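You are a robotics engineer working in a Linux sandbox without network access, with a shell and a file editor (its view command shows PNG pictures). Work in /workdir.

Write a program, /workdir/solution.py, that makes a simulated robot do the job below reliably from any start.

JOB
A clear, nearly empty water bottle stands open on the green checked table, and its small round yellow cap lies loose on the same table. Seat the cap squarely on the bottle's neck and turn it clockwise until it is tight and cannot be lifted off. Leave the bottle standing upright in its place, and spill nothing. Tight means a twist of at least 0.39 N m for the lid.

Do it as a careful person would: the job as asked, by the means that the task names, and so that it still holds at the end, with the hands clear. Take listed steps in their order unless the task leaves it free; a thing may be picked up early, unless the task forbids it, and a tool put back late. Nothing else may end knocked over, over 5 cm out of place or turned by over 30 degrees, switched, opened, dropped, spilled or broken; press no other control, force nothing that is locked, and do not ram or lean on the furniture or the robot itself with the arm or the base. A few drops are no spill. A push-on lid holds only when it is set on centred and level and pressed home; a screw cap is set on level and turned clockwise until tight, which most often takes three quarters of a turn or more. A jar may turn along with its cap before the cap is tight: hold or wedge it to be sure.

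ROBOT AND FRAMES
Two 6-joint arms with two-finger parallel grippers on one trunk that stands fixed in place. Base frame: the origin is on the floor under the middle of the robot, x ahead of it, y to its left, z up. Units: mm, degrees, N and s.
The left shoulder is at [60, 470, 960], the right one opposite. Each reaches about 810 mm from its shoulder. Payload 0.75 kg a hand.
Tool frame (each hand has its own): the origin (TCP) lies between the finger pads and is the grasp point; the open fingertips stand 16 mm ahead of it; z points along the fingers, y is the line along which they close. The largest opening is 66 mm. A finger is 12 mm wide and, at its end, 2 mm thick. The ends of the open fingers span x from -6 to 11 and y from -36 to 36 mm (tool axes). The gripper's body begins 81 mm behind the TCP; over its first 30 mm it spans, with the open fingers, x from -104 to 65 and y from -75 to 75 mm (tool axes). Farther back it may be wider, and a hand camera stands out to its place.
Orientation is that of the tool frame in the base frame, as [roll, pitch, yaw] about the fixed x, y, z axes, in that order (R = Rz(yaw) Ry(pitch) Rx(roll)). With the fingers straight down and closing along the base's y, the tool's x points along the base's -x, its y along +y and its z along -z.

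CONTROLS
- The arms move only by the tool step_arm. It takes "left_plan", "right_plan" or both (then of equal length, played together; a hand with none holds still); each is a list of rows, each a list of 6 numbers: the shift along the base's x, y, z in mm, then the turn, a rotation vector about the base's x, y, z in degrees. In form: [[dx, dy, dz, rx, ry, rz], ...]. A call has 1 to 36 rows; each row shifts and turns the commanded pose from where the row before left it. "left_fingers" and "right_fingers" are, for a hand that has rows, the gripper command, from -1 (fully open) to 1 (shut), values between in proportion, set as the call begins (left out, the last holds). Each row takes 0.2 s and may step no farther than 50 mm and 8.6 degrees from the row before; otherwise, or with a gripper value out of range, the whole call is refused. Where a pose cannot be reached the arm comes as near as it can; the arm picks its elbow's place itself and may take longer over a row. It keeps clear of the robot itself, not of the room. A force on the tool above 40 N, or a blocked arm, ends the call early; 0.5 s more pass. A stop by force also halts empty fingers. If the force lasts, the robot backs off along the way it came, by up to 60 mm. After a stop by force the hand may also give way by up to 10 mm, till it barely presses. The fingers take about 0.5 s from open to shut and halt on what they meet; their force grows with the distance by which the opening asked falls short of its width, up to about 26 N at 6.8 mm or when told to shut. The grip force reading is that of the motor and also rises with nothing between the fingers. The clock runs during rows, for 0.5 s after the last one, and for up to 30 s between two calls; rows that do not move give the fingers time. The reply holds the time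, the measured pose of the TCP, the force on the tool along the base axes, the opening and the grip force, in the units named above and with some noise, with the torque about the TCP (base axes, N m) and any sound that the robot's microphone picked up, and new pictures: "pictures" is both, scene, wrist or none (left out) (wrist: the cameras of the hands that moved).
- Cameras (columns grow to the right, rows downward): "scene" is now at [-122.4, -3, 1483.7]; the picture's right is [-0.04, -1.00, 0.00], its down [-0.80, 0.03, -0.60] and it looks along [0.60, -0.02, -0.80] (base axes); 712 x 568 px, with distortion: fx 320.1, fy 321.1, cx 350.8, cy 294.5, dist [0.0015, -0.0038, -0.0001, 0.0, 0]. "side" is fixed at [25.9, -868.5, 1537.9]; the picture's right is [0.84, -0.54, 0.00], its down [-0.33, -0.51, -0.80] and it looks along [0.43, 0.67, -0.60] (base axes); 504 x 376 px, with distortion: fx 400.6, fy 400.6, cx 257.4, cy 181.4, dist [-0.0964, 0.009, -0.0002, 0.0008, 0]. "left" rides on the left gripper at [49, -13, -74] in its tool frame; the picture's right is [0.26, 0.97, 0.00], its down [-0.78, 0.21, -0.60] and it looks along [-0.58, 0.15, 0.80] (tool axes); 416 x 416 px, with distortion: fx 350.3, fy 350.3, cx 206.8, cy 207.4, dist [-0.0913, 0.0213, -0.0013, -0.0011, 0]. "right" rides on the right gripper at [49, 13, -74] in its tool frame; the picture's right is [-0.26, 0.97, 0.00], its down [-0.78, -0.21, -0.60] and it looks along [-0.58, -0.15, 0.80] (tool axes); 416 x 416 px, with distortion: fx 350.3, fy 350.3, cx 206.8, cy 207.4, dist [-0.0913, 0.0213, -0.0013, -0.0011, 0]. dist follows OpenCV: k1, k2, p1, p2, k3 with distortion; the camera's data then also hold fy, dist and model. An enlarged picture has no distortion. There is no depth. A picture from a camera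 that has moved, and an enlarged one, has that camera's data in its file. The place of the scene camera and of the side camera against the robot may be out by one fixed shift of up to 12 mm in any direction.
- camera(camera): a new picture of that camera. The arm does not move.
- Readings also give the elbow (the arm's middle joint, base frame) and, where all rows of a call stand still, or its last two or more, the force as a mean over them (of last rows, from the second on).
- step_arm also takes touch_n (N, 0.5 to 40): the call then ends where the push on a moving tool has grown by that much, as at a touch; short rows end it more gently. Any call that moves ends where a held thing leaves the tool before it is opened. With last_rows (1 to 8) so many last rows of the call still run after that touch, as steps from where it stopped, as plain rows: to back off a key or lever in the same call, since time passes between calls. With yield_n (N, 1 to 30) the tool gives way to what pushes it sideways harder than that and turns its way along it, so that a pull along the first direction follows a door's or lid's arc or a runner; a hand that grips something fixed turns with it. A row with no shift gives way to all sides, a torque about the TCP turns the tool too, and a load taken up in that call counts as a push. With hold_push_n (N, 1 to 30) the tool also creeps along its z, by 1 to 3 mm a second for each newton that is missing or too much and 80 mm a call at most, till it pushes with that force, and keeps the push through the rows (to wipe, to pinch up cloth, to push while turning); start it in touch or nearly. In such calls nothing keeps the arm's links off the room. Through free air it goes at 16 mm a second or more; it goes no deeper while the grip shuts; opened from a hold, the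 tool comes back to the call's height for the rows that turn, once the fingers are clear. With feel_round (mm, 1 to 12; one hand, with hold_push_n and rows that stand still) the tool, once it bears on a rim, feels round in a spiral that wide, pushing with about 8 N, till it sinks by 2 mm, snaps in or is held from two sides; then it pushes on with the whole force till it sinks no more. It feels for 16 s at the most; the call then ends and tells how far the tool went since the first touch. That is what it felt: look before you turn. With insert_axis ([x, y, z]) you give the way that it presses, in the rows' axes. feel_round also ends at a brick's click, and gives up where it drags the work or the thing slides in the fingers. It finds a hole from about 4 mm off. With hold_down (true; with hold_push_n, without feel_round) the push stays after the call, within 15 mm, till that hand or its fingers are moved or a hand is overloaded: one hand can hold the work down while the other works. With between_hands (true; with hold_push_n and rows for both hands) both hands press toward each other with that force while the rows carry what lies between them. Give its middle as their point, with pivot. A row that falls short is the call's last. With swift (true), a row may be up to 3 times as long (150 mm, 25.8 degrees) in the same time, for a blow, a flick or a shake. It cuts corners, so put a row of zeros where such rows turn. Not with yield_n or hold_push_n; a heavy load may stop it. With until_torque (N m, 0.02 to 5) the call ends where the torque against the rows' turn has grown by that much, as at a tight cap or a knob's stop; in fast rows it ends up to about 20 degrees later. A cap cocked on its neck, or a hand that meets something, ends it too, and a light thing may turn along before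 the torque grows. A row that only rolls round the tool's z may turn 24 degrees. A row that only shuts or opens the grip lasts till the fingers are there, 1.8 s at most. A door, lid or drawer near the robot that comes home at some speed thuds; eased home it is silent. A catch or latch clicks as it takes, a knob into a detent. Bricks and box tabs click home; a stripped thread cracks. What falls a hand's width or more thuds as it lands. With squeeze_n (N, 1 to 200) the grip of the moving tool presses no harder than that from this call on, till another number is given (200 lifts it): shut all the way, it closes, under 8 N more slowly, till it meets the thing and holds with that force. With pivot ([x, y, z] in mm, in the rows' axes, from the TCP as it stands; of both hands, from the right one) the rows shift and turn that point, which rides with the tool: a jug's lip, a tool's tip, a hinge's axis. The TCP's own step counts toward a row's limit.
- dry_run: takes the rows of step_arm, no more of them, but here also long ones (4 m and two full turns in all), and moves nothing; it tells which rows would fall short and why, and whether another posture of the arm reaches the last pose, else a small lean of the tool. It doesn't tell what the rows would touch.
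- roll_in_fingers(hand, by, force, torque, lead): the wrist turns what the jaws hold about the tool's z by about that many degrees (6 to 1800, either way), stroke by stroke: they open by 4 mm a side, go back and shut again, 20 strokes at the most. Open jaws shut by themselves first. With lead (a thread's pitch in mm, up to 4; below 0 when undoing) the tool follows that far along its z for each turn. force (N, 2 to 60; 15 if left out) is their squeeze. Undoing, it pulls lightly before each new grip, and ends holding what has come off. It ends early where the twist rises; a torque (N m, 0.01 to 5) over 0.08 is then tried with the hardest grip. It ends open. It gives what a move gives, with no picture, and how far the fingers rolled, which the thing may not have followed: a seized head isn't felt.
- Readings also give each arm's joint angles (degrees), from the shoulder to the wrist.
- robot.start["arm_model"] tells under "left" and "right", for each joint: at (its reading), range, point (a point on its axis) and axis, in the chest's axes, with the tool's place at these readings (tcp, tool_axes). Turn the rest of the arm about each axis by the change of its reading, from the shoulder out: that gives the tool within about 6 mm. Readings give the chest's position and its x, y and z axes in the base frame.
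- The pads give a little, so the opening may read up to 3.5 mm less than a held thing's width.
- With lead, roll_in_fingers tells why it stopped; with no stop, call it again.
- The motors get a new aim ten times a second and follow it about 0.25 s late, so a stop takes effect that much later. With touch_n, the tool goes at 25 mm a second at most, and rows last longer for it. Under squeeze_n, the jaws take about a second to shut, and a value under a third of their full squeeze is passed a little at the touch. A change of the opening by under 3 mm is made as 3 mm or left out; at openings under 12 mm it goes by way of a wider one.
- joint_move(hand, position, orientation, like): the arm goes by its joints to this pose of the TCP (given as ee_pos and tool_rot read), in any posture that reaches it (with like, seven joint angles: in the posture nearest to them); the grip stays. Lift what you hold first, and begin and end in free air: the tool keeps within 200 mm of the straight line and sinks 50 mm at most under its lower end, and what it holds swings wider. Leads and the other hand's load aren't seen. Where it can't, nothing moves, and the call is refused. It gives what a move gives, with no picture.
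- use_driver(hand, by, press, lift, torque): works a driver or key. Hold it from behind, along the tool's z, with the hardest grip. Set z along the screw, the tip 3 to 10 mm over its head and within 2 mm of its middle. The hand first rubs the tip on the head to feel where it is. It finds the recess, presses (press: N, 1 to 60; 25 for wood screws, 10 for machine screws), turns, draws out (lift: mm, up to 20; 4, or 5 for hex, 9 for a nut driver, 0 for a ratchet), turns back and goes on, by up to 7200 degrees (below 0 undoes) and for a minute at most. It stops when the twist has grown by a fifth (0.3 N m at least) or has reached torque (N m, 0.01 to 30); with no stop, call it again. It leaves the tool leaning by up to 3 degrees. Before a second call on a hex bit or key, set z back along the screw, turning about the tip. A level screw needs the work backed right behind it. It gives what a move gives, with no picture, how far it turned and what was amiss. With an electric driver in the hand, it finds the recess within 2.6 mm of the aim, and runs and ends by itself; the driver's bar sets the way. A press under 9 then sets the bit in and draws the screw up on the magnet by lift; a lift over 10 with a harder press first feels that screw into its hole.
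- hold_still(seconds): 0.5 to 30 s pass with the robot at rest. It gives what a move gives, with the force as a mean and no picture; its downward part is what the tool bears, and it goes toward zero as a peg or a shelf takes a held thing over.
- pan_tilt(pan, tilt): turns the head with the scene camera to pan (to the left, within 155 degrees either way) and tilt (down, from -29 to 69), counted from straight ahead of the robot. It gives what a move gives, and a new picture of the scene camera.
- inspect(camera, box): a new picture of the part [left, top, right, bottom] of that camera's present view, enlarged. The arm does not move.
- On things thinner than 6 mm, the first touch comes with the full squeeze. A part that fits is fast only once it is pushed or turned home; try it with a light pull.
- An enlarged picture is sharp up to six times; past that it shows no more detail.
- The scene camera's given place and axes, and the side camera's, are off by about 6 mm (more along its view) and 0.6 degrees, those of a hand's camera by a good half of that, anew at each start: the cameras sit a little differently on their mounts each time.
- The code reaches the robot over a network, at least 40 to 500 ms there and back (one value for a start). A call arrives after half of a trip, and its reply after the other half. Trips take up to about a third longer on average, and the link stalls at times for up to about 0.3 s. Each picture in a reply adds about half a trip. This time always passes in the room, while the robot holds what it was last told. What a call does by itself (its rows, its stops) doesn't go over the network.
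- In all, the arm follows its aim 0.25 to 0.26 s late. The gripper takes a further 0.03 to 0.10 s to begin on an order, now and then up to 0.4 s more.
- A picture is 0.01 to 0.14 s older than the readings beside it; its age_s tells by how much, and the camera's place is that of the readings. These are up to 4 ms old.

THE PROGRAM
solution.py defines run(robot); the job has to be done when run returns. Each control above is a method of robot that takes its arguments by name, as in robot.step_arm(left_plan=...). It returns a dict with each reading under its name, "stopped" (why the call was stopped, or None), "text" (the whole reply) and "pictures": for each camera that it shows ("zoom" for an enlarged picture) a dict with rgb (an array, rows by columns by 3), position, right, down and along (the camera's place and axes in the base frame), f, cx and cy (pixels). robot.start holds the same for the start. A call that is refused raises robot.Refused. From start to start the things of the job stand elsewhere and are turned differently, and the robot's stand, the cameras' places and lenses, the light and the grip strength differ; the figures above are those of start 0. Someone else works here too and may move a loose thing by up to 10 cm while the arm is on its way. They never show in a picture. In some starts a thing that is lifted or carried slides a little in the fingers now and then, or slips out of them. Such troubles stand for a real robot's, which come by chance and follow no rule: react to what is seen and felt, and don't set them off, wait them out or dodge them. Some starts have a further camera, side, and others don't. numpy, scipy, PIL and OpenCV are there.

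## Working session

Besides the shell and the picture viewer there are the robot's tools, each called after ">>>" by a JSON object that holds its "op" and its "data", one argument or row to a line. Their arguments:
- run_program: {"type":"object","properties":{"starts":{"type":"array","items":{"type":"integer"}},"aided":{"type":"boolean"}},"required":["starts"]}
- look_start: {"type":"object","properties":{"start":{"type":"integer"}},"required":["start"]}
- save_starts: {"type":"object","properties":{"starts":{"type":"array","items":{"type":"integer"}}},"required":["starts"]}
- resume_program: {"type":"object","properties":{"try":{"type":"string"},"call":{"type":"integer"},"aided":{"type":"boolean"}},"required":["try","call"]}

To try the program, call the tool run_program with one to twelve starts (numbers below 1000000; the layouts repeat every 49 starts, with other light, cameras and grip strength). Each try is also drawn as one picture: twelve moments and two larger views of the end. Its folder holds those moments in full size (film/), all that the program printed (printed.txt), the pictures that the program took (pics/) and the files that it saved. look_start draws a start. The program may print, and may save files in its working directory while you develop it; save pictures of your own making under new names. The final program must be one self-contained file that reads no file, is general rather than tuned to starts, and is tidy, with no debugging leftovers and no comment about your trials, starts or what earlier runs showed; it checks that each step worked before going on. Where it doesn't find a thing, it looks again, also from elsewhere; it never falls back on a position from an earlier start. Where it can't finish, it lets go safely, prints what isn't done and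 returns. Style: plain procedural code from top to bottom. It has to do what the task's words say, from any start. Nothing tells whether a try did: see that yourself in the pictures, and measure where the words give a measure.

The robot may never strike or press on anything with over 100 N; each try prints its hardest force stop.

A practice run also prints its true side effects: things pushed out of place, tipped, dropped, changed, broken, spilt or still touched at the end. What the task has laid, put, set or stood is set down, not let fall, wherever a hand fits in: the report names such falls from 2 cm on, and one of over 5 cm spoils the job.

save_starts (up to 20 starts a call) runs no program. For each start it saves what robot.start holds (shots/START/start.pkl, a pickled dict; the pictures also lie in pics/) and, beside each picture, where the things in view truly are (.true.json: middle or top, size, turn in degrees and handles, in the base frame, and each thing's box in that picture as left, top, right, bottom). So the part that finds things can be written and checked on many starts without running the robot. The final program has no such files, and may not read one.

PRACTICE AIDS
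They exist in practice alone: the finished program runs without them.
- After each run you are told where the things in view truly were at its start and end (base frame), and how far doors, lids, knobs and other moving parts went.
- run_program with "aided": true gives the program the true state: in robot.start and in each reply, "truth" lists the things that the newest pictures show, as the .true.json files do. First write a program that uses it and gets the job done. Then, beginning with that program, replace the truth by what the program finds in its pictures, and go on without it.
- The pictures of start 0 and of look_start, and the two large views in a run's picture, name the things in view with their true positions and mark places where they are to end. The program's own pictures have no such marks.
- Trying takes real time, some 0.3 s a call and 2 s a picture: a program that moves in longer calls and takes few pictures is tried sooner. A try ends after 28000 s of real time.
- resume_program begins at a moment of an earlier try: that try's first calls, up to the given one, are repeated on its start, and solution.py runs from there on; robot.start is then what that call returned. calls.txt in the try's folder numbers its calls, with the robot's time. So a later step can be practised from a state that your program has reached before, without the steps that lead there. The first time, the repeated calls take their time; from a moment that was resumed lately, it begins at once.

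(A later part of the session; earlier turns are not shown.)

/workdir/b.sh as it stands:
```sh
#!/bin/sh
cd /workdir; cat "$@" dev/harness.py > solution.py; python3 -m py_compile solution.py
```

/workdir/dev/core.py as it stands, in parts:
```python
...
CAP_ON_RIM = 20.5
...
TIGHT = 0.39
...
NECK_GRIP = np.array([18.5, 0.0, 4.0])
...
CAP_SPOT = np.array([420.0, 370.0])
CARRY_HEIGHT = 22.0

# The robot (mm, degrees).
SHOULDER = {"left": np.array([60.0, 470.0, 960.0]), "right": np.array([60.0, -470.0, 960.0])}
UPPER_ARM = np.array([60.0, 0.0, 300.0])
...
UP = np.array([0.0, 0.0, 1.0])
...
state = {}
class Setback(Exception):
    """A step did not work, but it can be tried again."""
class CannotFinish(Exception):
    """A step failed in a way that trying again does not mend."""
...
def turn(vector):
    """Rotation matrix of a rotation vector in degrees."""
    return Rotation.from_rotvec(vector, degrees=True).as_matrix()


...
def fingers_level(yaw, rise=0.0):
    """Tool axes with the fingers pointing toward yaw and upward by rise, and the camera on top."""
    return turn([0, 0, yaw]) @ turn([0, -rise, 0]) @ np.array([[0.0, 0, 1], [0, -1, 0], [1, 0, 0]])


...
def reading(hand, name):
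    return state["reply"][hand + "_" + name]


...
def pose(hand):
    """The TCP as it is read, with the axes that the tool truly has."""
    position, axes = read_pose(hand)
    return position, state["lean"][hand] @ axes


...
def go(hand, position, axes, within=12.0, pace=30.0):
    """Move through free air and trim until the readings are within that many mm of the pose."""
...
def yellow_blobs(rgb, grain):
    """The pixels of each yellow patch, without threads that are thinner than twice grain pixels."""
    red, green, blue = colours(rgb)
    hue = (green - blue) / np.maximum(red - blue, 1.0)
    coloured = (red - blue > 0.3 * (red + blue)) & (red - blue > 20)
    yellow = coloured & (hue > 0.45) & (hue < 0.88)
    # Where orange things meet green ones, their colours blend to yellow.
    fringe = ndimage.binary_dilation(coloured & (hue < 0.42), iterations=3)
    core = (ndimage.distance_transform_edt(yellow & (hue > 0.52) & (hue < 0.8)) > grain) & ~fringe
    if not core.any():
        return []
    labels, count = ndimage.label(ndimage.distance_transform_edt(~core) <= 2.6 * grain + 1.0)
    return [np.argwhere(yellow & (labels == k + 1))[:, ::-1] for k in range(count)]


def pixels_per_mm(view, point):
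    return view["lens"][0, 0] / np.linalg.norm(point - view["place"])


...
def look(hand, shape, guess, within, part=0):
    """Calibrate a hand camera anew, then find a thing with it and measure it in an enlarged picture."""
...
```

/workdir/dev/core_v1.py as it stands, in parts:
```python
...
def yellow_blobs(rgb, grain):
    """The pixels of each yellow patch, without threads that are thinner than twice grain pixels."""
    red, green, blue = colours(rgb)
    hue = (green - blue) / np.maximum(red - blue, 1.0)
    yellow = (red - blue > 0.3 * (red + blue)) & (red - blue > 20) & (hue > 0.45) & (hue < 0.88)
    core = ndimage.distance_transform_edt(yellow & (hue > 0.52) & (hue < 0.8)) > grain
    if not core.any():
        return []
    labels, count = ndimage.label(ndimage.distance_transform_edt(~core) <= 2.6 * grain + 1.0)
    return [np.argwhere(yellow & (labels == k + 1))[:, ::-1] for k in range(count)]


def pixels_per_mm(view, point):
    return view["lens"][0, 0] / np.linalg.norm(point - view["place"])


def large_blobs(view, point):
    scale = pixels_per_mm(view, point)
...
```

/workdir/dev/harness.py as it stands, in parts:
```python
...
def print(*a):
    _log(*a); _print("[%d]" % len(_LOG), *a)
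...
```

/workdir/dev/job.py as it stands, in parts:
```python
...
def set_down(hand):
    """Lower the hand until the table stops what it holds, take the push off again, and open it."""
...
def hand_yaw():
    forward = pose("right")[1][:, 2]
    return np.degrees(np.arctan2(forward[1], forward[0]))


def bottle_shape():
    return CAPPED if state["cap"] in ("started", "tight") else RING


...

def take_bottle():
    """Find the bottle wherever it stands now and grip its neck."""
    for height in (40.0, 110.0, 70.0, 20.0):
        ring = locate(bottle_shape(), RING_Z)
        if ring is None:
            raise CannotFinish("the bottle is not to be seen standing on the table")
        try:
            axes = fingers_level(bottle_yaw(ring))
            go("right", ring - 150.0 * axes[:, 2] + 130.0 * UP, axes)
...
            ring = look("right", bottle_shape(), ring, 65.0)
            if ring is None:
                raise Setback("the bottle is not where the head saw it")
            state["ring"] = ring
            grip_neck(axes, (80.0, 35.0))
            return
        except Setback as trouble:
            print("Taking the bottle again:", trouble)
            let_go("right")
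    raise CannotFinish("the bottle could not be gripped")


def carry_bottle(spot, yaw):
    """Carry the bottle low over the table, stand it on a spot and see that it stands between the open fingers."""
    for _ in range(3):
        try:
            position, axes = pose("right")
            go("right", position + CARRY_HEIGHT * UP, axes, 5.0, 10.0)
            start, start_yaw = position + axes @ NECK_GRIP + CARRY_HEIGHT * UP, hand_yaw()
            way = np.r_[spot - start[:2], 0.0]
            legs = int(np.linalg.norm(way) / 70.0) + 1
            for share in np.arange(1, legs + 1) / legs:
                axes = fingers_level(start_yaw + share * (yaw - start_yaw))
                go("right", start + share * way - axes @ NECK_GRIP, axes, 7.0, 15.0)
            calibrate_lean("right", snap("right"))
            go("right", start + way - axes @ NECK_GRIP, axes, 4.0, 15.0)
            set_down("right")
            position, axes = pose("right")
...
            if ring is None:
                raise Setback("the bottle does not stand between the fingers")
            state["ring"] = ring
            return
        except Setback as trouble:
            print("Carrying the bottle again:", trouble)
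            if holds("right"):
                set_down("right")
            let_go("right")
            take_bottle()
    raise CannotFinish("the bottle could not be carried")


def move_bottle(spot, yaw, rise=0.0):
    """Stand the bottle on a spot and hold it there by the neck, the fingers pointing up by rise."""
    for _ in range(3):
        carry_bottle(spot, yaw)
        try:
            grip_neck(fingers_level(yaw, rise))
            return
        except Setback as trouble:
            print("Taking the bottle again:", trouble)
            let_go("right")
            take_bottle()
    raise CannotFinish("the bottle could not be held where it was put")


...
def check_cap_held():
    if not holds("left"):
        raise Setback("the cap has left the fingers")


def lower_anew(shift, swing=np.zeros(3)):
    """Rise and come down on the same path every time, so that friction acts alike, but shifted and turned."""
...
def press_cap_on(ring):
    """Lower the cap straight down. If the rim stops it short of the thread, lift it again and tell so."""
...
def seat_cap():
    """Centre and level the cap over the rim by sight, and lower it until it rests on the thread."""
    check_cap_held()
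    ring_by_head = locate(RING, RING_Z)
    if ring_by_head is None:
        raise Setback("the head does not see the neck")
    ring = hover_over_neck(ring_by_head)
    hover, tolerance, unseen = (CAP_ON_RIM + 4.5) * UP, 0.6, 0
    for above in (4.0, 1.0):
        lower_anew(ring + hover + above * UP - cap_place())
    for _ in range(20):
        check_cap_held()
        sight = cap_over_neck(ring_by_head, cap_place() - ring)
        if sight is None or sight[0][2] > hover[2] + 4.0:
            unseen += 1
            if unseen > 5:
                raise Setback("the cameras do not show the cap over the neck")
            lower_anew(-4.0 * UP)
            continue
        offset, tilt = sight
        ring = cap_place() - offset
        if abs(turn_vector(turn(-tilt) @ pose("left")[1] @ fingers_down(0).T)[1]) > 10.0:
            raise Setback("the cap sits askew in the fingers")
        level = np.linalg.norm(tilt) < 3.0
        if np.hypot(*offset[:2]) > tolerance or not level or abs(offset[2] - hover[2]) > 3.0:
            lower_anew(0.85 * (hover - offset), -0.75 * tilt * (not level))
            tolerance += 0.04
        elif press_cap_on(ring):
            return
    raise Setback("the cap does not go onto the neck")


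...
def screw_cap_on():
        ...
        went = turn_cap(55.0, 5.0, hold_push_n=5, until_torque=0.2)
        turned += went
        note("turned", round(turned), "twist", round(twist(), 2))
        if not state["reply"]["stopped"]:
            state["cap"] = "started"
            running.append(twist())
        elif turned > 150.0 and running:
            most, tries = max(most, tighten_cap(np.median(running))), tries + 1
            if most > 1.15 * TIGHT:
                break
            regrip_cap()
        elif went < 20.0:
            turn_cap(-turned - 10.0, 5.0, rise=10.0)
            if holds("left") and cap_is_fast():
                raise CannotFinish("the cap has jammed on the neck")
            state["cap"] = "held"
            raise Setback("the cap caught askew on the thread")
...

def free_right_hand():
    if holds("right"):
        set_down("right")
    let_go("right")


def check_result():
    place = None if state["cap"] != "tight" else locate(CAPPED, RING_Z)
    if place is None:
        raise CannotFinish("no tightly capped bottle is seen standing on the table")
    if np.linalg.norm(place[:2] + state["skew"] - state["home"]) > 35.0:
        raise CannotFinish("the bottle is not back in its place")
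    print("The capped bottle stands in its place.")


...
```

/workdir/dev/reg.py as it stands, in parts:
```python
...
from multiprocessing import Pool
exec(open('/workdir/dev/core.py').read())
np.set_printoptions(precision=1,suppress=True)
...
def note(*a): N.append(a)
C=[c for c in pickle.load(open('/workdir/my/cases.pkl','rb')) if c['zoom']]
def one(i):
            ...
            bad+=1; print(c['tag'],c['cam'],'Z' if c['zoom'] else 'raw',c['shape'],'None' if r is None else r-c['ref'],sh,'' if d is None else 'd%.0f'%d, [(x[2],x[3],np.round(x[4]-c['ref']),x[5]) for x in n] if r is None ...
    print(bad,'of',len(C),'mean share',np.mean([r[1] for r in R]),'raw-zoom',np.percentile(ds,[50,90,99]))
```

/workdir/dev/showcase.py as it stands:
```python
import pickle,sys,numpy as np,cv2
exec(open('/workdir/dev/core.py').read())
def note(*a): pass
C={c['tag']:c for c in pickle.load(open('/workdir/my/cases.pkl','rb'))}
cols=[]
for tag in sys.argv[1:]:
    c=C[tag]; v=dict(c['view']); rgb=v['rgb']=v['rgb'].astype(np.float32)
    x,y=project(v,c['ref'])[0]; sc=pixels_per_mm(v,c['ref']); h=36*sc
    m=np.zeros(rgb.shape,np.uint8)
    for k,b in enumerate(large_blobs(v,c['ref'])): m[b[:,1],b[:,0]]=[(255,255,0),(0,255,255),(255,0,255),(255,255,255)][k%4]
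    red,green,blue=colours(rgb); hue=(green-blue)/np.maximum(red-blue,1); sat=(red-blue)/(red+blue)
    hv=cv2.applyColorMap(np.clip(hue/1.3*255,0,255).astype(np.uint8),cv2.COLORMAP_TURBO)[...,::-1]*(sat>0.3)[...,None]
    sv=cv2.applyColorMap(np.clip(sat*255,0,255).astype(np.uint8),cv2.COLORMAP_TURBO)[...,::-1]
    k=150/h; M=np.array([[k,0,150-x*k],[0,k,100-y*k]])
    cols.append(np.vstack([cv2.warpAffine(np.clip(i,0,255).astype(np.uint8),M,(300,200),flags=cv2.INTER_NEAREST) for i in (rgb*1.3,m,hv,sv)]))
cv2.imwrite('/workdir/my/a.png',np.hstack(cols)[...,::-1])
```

View /workdir/my/a.png

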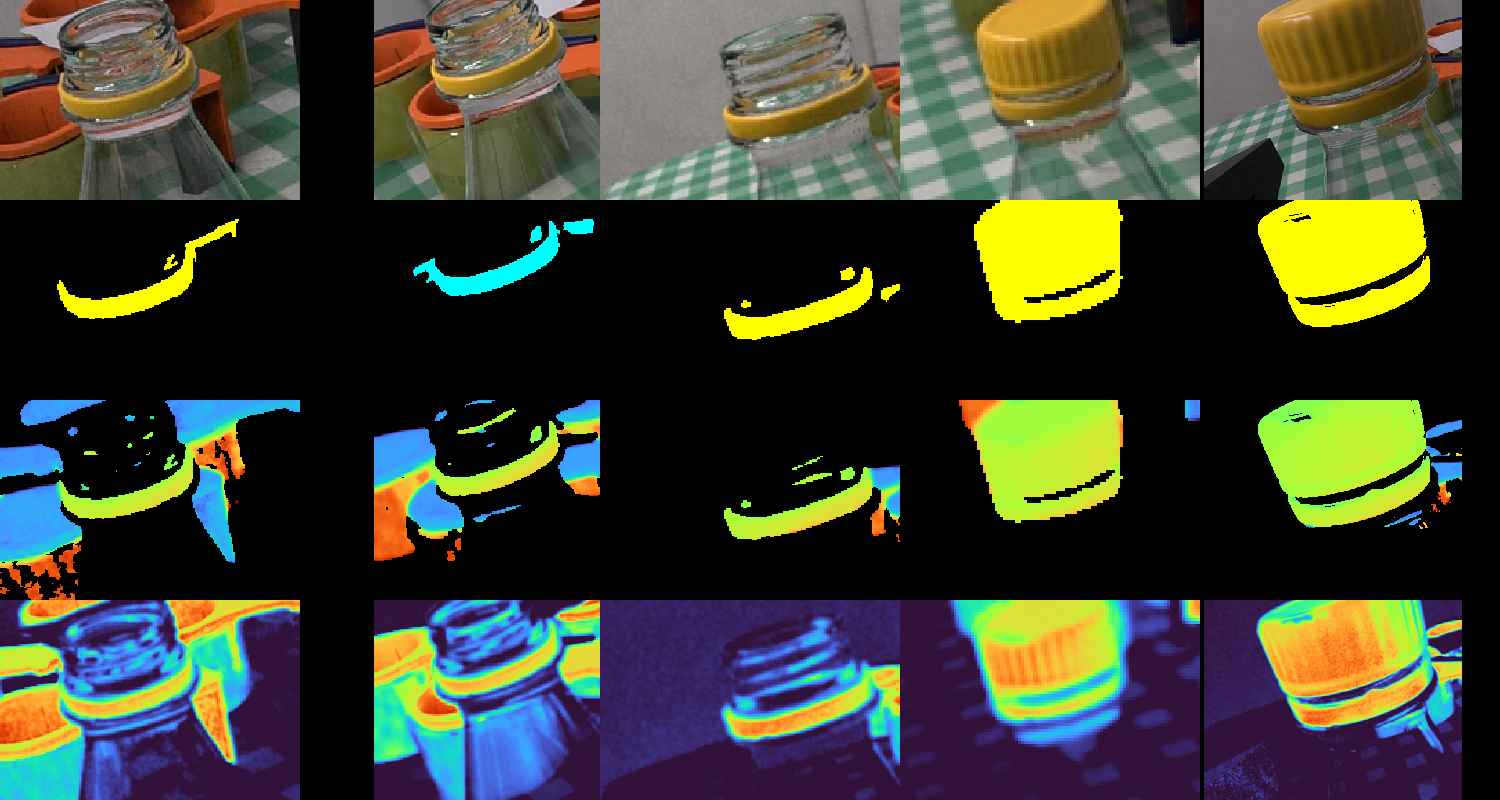

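```bash
cd /workdir && python3 - <<'E'
s=open('dev/core.py').read()
old=s[s.index('    # Where orange things meet green ones'):s.index('def pixels_per_mm')]
new='''    core = ndimage.distance_transform_edt(yellow & (hue > 0.52) & (hue < 0.8)) > grain
    # Where orange things meet green ones, their colours blend to yellow.
    orange, margin = ndimage.binary_opening(coloured & (hue < 0.42), np.ones((3, 3))), 2.6 * grain + 1.0
    if orange.any():
        core &= ndimage.distance_transform_edt(~orange) > margin + 1.0
    if not core.any():
        return []
    labels, count = ndimage.label(ndimage.distance_transform_edt(~core) <= margin)
    return [np.argwhere(yellow & (labels == k + 1))[:, ::-1] for k in range(count)]


'''
open('dev/core.py','w').write(s.replace(old,new))
s=open('dev/reg.py').read()
s=s.replace(",'raw-zoom',np.percentile(ds,[50,90,99]))",")").replace(" if c['zoom']]","]")
open('dev/reg.py','w').write(s)
E
python3 dev/reg.py 2>&1 | grep -v Warn | cut -c1-170 | head -40; python3 dev/showcase.py "028_start40 13" "028_start11 14" "028_start40 172" "028_start40 183" "028_start8 14"
```

```text
026_start0 123 left raw ring [-4.4 -4.  12.7] 0.7 d10 
026_start0 212 right raw capped [4.5 0.2 4.9] 0.78 d0 
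026_start0 213 right Z capped [ 4.6 -0.   4.9] 0.81  
026_start0 252 right raw capped [ 3.2 -0.3  3.6] 0.76 d0 
026_start0 253 right Z capped [ 3.2 -0.5  3.6] 0.78  
026_start4 124 left raw ring None 0  [(14705, 0.73, array([ -8., -22., 115.]), np.float64(0.15))]
026_start5 97 right Z ring [ 22.5 -14.7   8.3] 0.83  
026_start5 122 left Z ring [ 1.9  3.8 -0.1] 0.8  
027_start17 199 right raw capped [ 1.9 -5.1  6.2] 0.78  
027_start17 210 right raw capped [ 1.7 -6.8  6.9] 0.81  
027_start17 221 right raw capped None 0  [(1875, 0.89, array([ 2., -6.,  6.]), np.float64(0.56))]
027_start48 186 right raw capped [7.8 1.5 1.4] 0.79 d0 
027_start48 189 right raw capped [7.8 2.2 1.8] 0.83 d0 
027_start8 45 right raw ring [18.8 -8.9 11.3] 0.88 d166 
028_start36 410 right Z capped [ 8.7  2.1 10.9] 0.78  
028_start40 172 left Z ring None 0  [(123, 0.51, array([  84., -110., -261.]), np.float64(0.61))]
028_start40 183 left Z ring None 0  [(9365, 0.19, array([-5., -2., -4.]), np.float64(0.2)), (2054, 0.37, array([ 37., -33., -61.]), np.float64(0.46))]
028_start8 14 right Z ring [14.5 -2.5 10. ] 0.73  
18 of 589 mean share 0.9747028862478778
```

View /workdir/my/a.png

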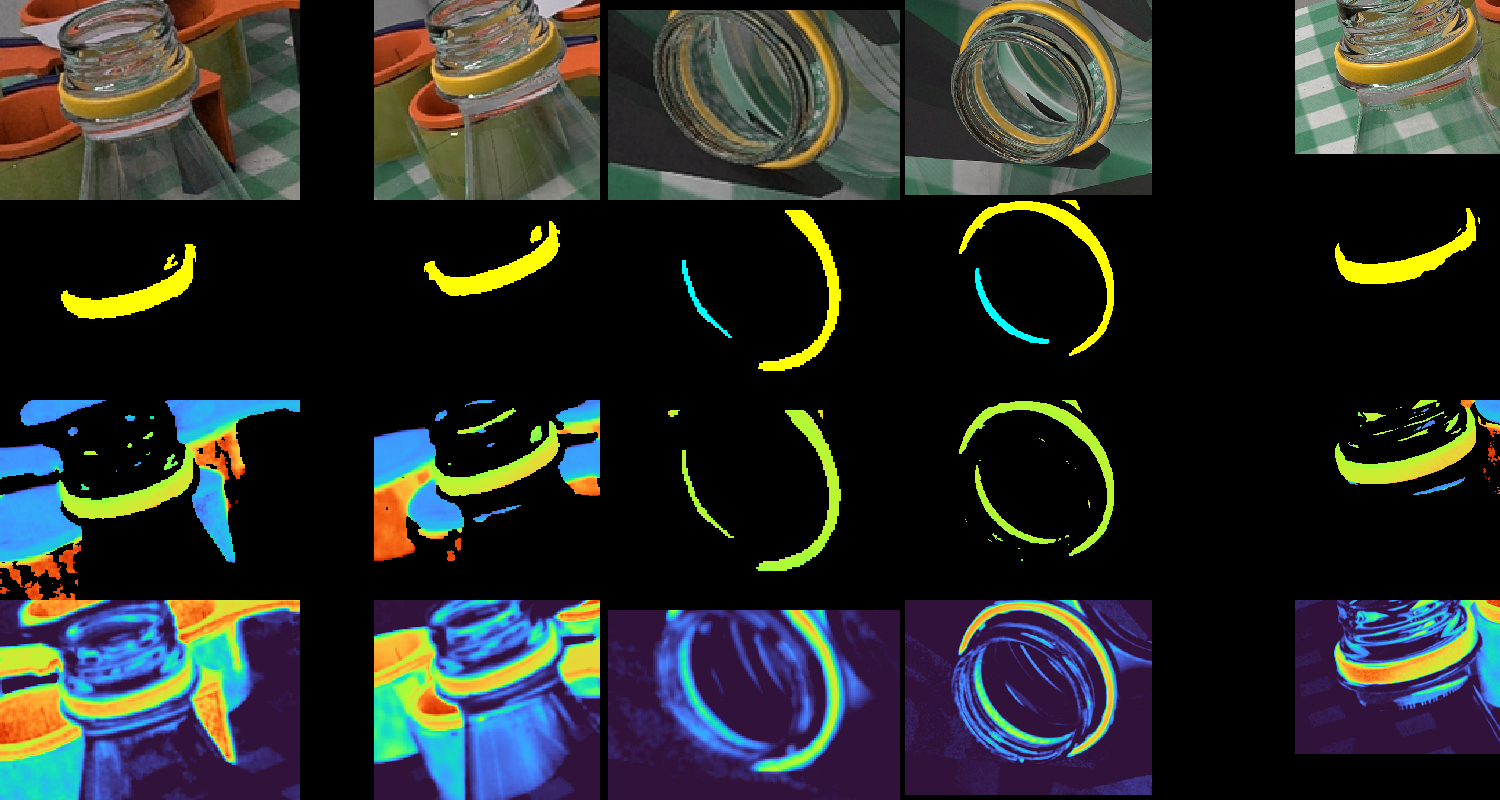

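```bash
cd /workdir && cat dev/tight.py; python3 dev/tight.py 026 027 028 | cut -c1-260
```

```text
import pickle,sys,glob,numpy as np
for f in sorted(sum([glob.glob('/workdir/runs/%s*/log.pkl'%a) for a in sys.argv[1:]],[])):
    L,S=pickle.load(open(f,'rb')); on=False; out=[]
    for n,name,kw,r,st in L:
        if 'until_torque' in kw and r['stopped']: on=True
        if on and name=='step_arm':
            t={x['name']:x for x in r.get('truth') or []}
            if 'left_fingers' in kw and kw['left_fingers']<-0.9: on=False
            b=t.get('water bottle',{}).get('yaw',0); l=t.get('lid',{}).get('yaw',0)
            out.append('%d:q%.0f M%.2f/%.2f b%d rel%d Ro%.0f Rz%.0f'%(n,r['left_joint angles'][6],r['left_moment'][2],r['right_moment'][2],b,(l-b)%360,r['right_opening'],r['right_ee_pos'][2]))
    print(f.split('/')[-2]); print('  '+' | '.join(out))
026_start0
  181:q-55 M-0.22/-0.02 b-178 rel233 Ro51 Rz907 | 182:q-56 M0.33/-0.24 b-178 rel233 Ro51 Rz907 | 183:q-57 M0.45/-0.31 b-178 rel231 Ro51 Rz907 | 184:q-60 M0.51/-0.34 b-178 rel229 Ro51 Rz907 | 185:q-62 M0.48/-0.43 b-178 rel229 Ro51 Rz907 | 186:q-65 M0.42/-0.29 b
026_start4
  228:q-53 M-0.49/0.26 b-122 rel195 Ro53 Rz906 | 229:q-53 M0.04/-0.03 b-122 rel195 Ro53 Rz906 | 230:q-54 M0.57/-0.38 b-122 rel194 Ro53 Rz906 | 231:q-56 M0.65/-0.49 b-122 rel192 Ro53 Rz906 | 232:q-58 M0.57/-0.50 b-122 rel192 Ro53 Rz906 | 233:q-61 M0.59/-0.44 b-
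026_start5
  168:q-49 M-0.55/0.35 b22 rel32 Ro51 Rz911 | 169:q-49 M0.04/0.05 b22 rel32 Ro51 Rz911 | 170:q-50 M0.51/-0.35 b22 rel31 Ro51 Rz911 | 171:q-52 M0.60/-0.43 b21 rel30 Ro51 Rz911 | 172:q-55 M0.66/-0.49 b21 rel27 Ro51 Rz911 | 173:q-54 M0.19/-0.28 b21 rel28 Ro51 Rz9
026_start6
  169:q-58 M-0.50/0.25 b-29 rel101 Ro56 Rz899 | 170:q-58 M0.04/-0.06 b-29 rel101 Ro56 Rz900 | 171:q-59 M0.52/-0.39 b-29 rel100 Ro55 Rz900 | 172:q-62 M0.50/-0.41 b-29 rel99 Ro55 Rz900 | 173:q-64 M0.48/-0.35 b-29 rel99 Ro55 Rz900 | 174:q-66 M0.48/-0.33 b-29 rel9
027_start17
  135:q-64 M-0.54/0.19 b-56 rel95 Ro54 Rz901 | 136:q-64 M0.04/-0.03 b-56 rel94 Ro54 Rz901 | 137:q-65 M0.46/-0.36 b-56 rel94 Ro54 Rz901 | 138:q-67 M0.51/-0.43 b-56 rel93 Ro54 Rz901 | 139:q-70 M0.47/-0.39 b-56 rel93 Ro54 Rz901 | 140:q-72 M0.51/-0.36 b-56 rel93 R
027_start2
  598:q-50 M-0.52/0.27 b91 rel65 Ro49 Rz904 | 599:q-50 M0.03/-0.01 b91 rel64 Ro49 Rz904 | 600:q-51 M0.53/-0.36 b91 rel64 Ro49 Rz904 | 601:q-54 M0.56/-0.41 b91 rel62 Ro49 Rz904 | 602:q-56 M0.53/-0.36 b91 rel62 Ro49 Rz904 | 603:q-58 M0.47/-0.38 b91 rel62 Ro49 Rz
027_start30
  238:q-48 M-0.45/0.13 b-150 rel224 Ro54 Rz901 | 239:q-49 M0.04/-0.07 b-150 rel224 Ro54 Rz902 | 240:q-50 M0.54/-0.40 b-150 rel223 Ro54 Rz902 | 241:q-52 M0.55/-0.35 b-150 rel221 Ro54 Rz902 | 242:q-54 M0.61/-0.50 b-151 rel219 Ro54 Rz902 | 243:q-57 M0.61/-0.46 b-
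027_start40
  
027_start48
  166:q-46 M-0.44/0.16 b115 rel299 Ro50 Rz907 | 167:q-46 M0.16/-0.09 b115 rel299 Ro50 Rz907 | 168:q-47 M0.54/-0.31 b115 rel297 Ro50 Rz907 | 169:q-50 M0.52/-0.40 b115 rel296 Ro49 Rz907 | 170:q-52 M0.66/-0.48 b114 rel294 Ro49 Rz907 | 171:q-54 M0.68/-0.50 b114 re
027_start8
  
028_start11
  426:q-46 M-0.52/0.19 b-115 rel168 Ro48 Rz911 | 427:q-47 M0.02/0.00 b-115 rel168 Ro48 Rz911 | 428:q-48 M0.44/-0.31 b-116 rel168 Ro48 Rz911 | 429:q-50 M0.45/-0.38 b-117 rel167 Ro47 Rz912 | 430:q-53 M0.51/-0.40 b-118 rel165 Ro47 Rz912 | 431:q-55 M0.48/-0.38 b-1
028_start17
  376:q-48 M-0.50/0.26 b-55 rel109 Ro51 Rz905 | 377:q-49 M-0.05/0.00 b-55 rel108 Ro51 Rz905 | 378:q-49 M0.45/-0.35 b-55 rel108 Ro51 Rz905 | 379:q-52 M0.51/-0.43 b-55 rel105 Ro51 Rz905 | 380:q-54 M0.57/-0.48 b-56 rel104 Ro51 Rz906 | 381:q-57 M0.62/-0.55 b-57 re
028_start2
  425:q-49 M-0.35/0.21 b93 rel300 Ro50 Rz902 | 426:q-49 M0.16/-0.11 b93 rel299 Ro50 Rz902 | 427:q-51 M0.44/-0.31 b93 rel298 Ro50 Rz902 | 428:q-52 M0.53/-0.43 b93 rel296 Ro50 Rz902 | 429:q-55 M0.63/-0.61 b93 rel294 Ro50 Rz903 | 430:q-57 M0.69/-0.53 b92 rel293 R
028_start36
  383:q-44 M-0.43/0.14 b-56 rel118 Ro49 Rz916 | 384:q-44 M0.21/-0.09 b-56 rel118 Ro49 Rz916 | 385:q-46 M0.51/-0.36 b-56 rel116 Ro49 Rz916 | 386:q-48 M0.58/-0.38 b-56 rel114 Ro49 Rz916 | 387:q-50 M0.65/-0.56 b-56 rel112 Ro49 Rz916 | 388:q-50 M0.31/-0.35 b-56 re
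028_start40
  425:q-54 M-0.45/0.16 b-121 rel171 Ro55 Rz902 | 426:q-54 M0.21/-0.17 b-121 rel170 Ro55 Rz902 | 427:q-55 M0.51/-0.35 b-121 rel169 Ro55 Rz902 | 428:q-57 M0.66/-0.39 b-121 rel167 Ro55 Rz902 | 429:q-57 M0.24/-0.23 b-121 rel168 Ro55 Rz902 | 430:q-57 M0.33/-0.21 b-
028_start8
  381:q-45 M-0.35/0.17 b-90 rel145 Ro56 Rz903 | 382:q-45 M0.17/-0.17 b-90 rel144 Ro56 Rz904 | 383:q-46 M0.53/-0.35 b-90 rel143 Ro56 Rz904 | 384:q-49 M0.48/-0.34 b-90 rel143 Ro56 Rz904 | 385:q-52 M0.41/-0.32 b-90 rel143 Ro56 Rz904 | 386:q-54 M0.51/-0.41 b-90 re
```

```bash
cd /workdir && python3 - <<'E'
s=open('dev/job.py').read()
old=s[s.index('def carry_bottle'):s.index('def move_bottle')]
new='''def neck_in_hand():
    """Where the ring is seen in the right hand (tool axes), and in the room."""
    position, axes = pose("right")
    ring = look("right", bottle_shape(), position + axes @ NECK_GRIP, 29.0)
    if ring is None:
        raise Setback("the bottle's neck is not between the fingers")
    position, axes = pose("right")
    return (ring - position) @ axes, ring


def carry_bottle(spot, yaw):
    """Carry the bottle low over the table in short legs, watching that it does not slide, and stand it on a spot."""
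    for _ in range(6):
        try:
            position, axes = pose("right")
            start, start_yaw = position + axes @ NECK_GRIP + CARRY_HEIGHT * UP, hand_yaw()
            way, gripped = np.r_[spot - start[:2], 0.0], reading("right", "opening")
            for share in np.r_[np.linspace(0.0, 1.0, int(np.linalg.norm(way) / 40.0) + 2), 1.0]:
                axes = fingers_level(start_yaw + share * (yaw - start_yaw))
                go("right", start + share * way - axes @ NECK_GRIP, axes, 6.0 if share < 1.0 else 4.0, 12.0)
                if abs(reading("right", "opening") - gripped) > 3.0 or neck_in_hand()[0][0] < NECK_GRIP[0] - 8.0:
                    raise Setback("the bottle has slid in the fingers")
            set_down("right")
            state["ring"] = neck_in_hand()[1]
            return
        except Setback as trouble:
            print("Carrying the bottle again:", trouble)
            free_right_hand()
            take_bottle()
    raise CannotFinish("the bottle could not be carried")


'''
s=s.replace(old,new)
old=s[s.index('def free_right_hand'):s.index('def check_result')]
s=s.replace(old,'')
s=s.replace('def take_bottle():',old.replace('def free_right_hand():\n','def free_right_hand():\n')+'def take_bottle():')
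s=s.replace("for height in (40.0, 110.0, 70.0, 20.0):","for height in (100.0, 40.0, 70.0, 125.0):")
s=s.replace('''            go("right", ring - 150.0 * axes[:, 2] + 130.0 * UP, axes)
            go("right", ring - 150.0 * axes[:, 2] + height * UP, axes)
''','''            for above in (140.0, height):
                go("right", ring - 150.0 * axes[:, 2] + above * UP, axes)
''')
s=s.replace("hover, tolerance, unseen = (CAP_ON_RIM + 4.5) * UP, 0.6, 0","hover, tolerance, unseen = HOVER.copy(), 0.6, 0")
s=s.replace("if np.hypot(*offset[:2]) > tolerance or","if np.hypot(*(offset - hover)[:2]) > tolerance or")
s=s.replace('''            lower_anew(0.85 * (hover - offset), -0.75 * tilt * (not level))
            tolerance += 0.04
        elif press_cap_on(ring):
            return
''','''            lower_anew(0.7 * (hover - offset), -0.75 * tilt * (not level))
            tolerance += 0.03
        elif press_cap_on(ring):
            return
        else:
            misses += 1
            hover = HOVER + turn([0, 0, 137.0 * misses]) @ [0.0, -0.45 * np.sqrt(misses), 0.0]
''').replace("hover, tolerance, unseen = HOVER.copy(), 0.6, 0","hover, tolerance, unseen, misses = HOVER, 0.6, 0, 0").replace("    for _ in range(20):\n        check_cap_held()","    for _ in range(30):\n        check_cap_held()")
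s=s.replace("if most > 1.15 * TIGHT:","if most > 1.3 * TIGHT:")
open('dev/job.py','w').write(s)
s=open('dev/core.py').read()
s=s.replace('''CARRY_HEIGHT = 22.0
''','''CARRY_HEIGHT = 22.0
# Where the cap waits over the ring: a little toward the left shoulder, since the arm reaches outward as it sinks.
HOVER = np.array([-0.3, 1.0, CAP_ON_RIM + 4.5])
''')
open('dev/core.py','w').write(s)
E
./b.sh dev/core.py dev/job.py
```

```text
(no output)
```

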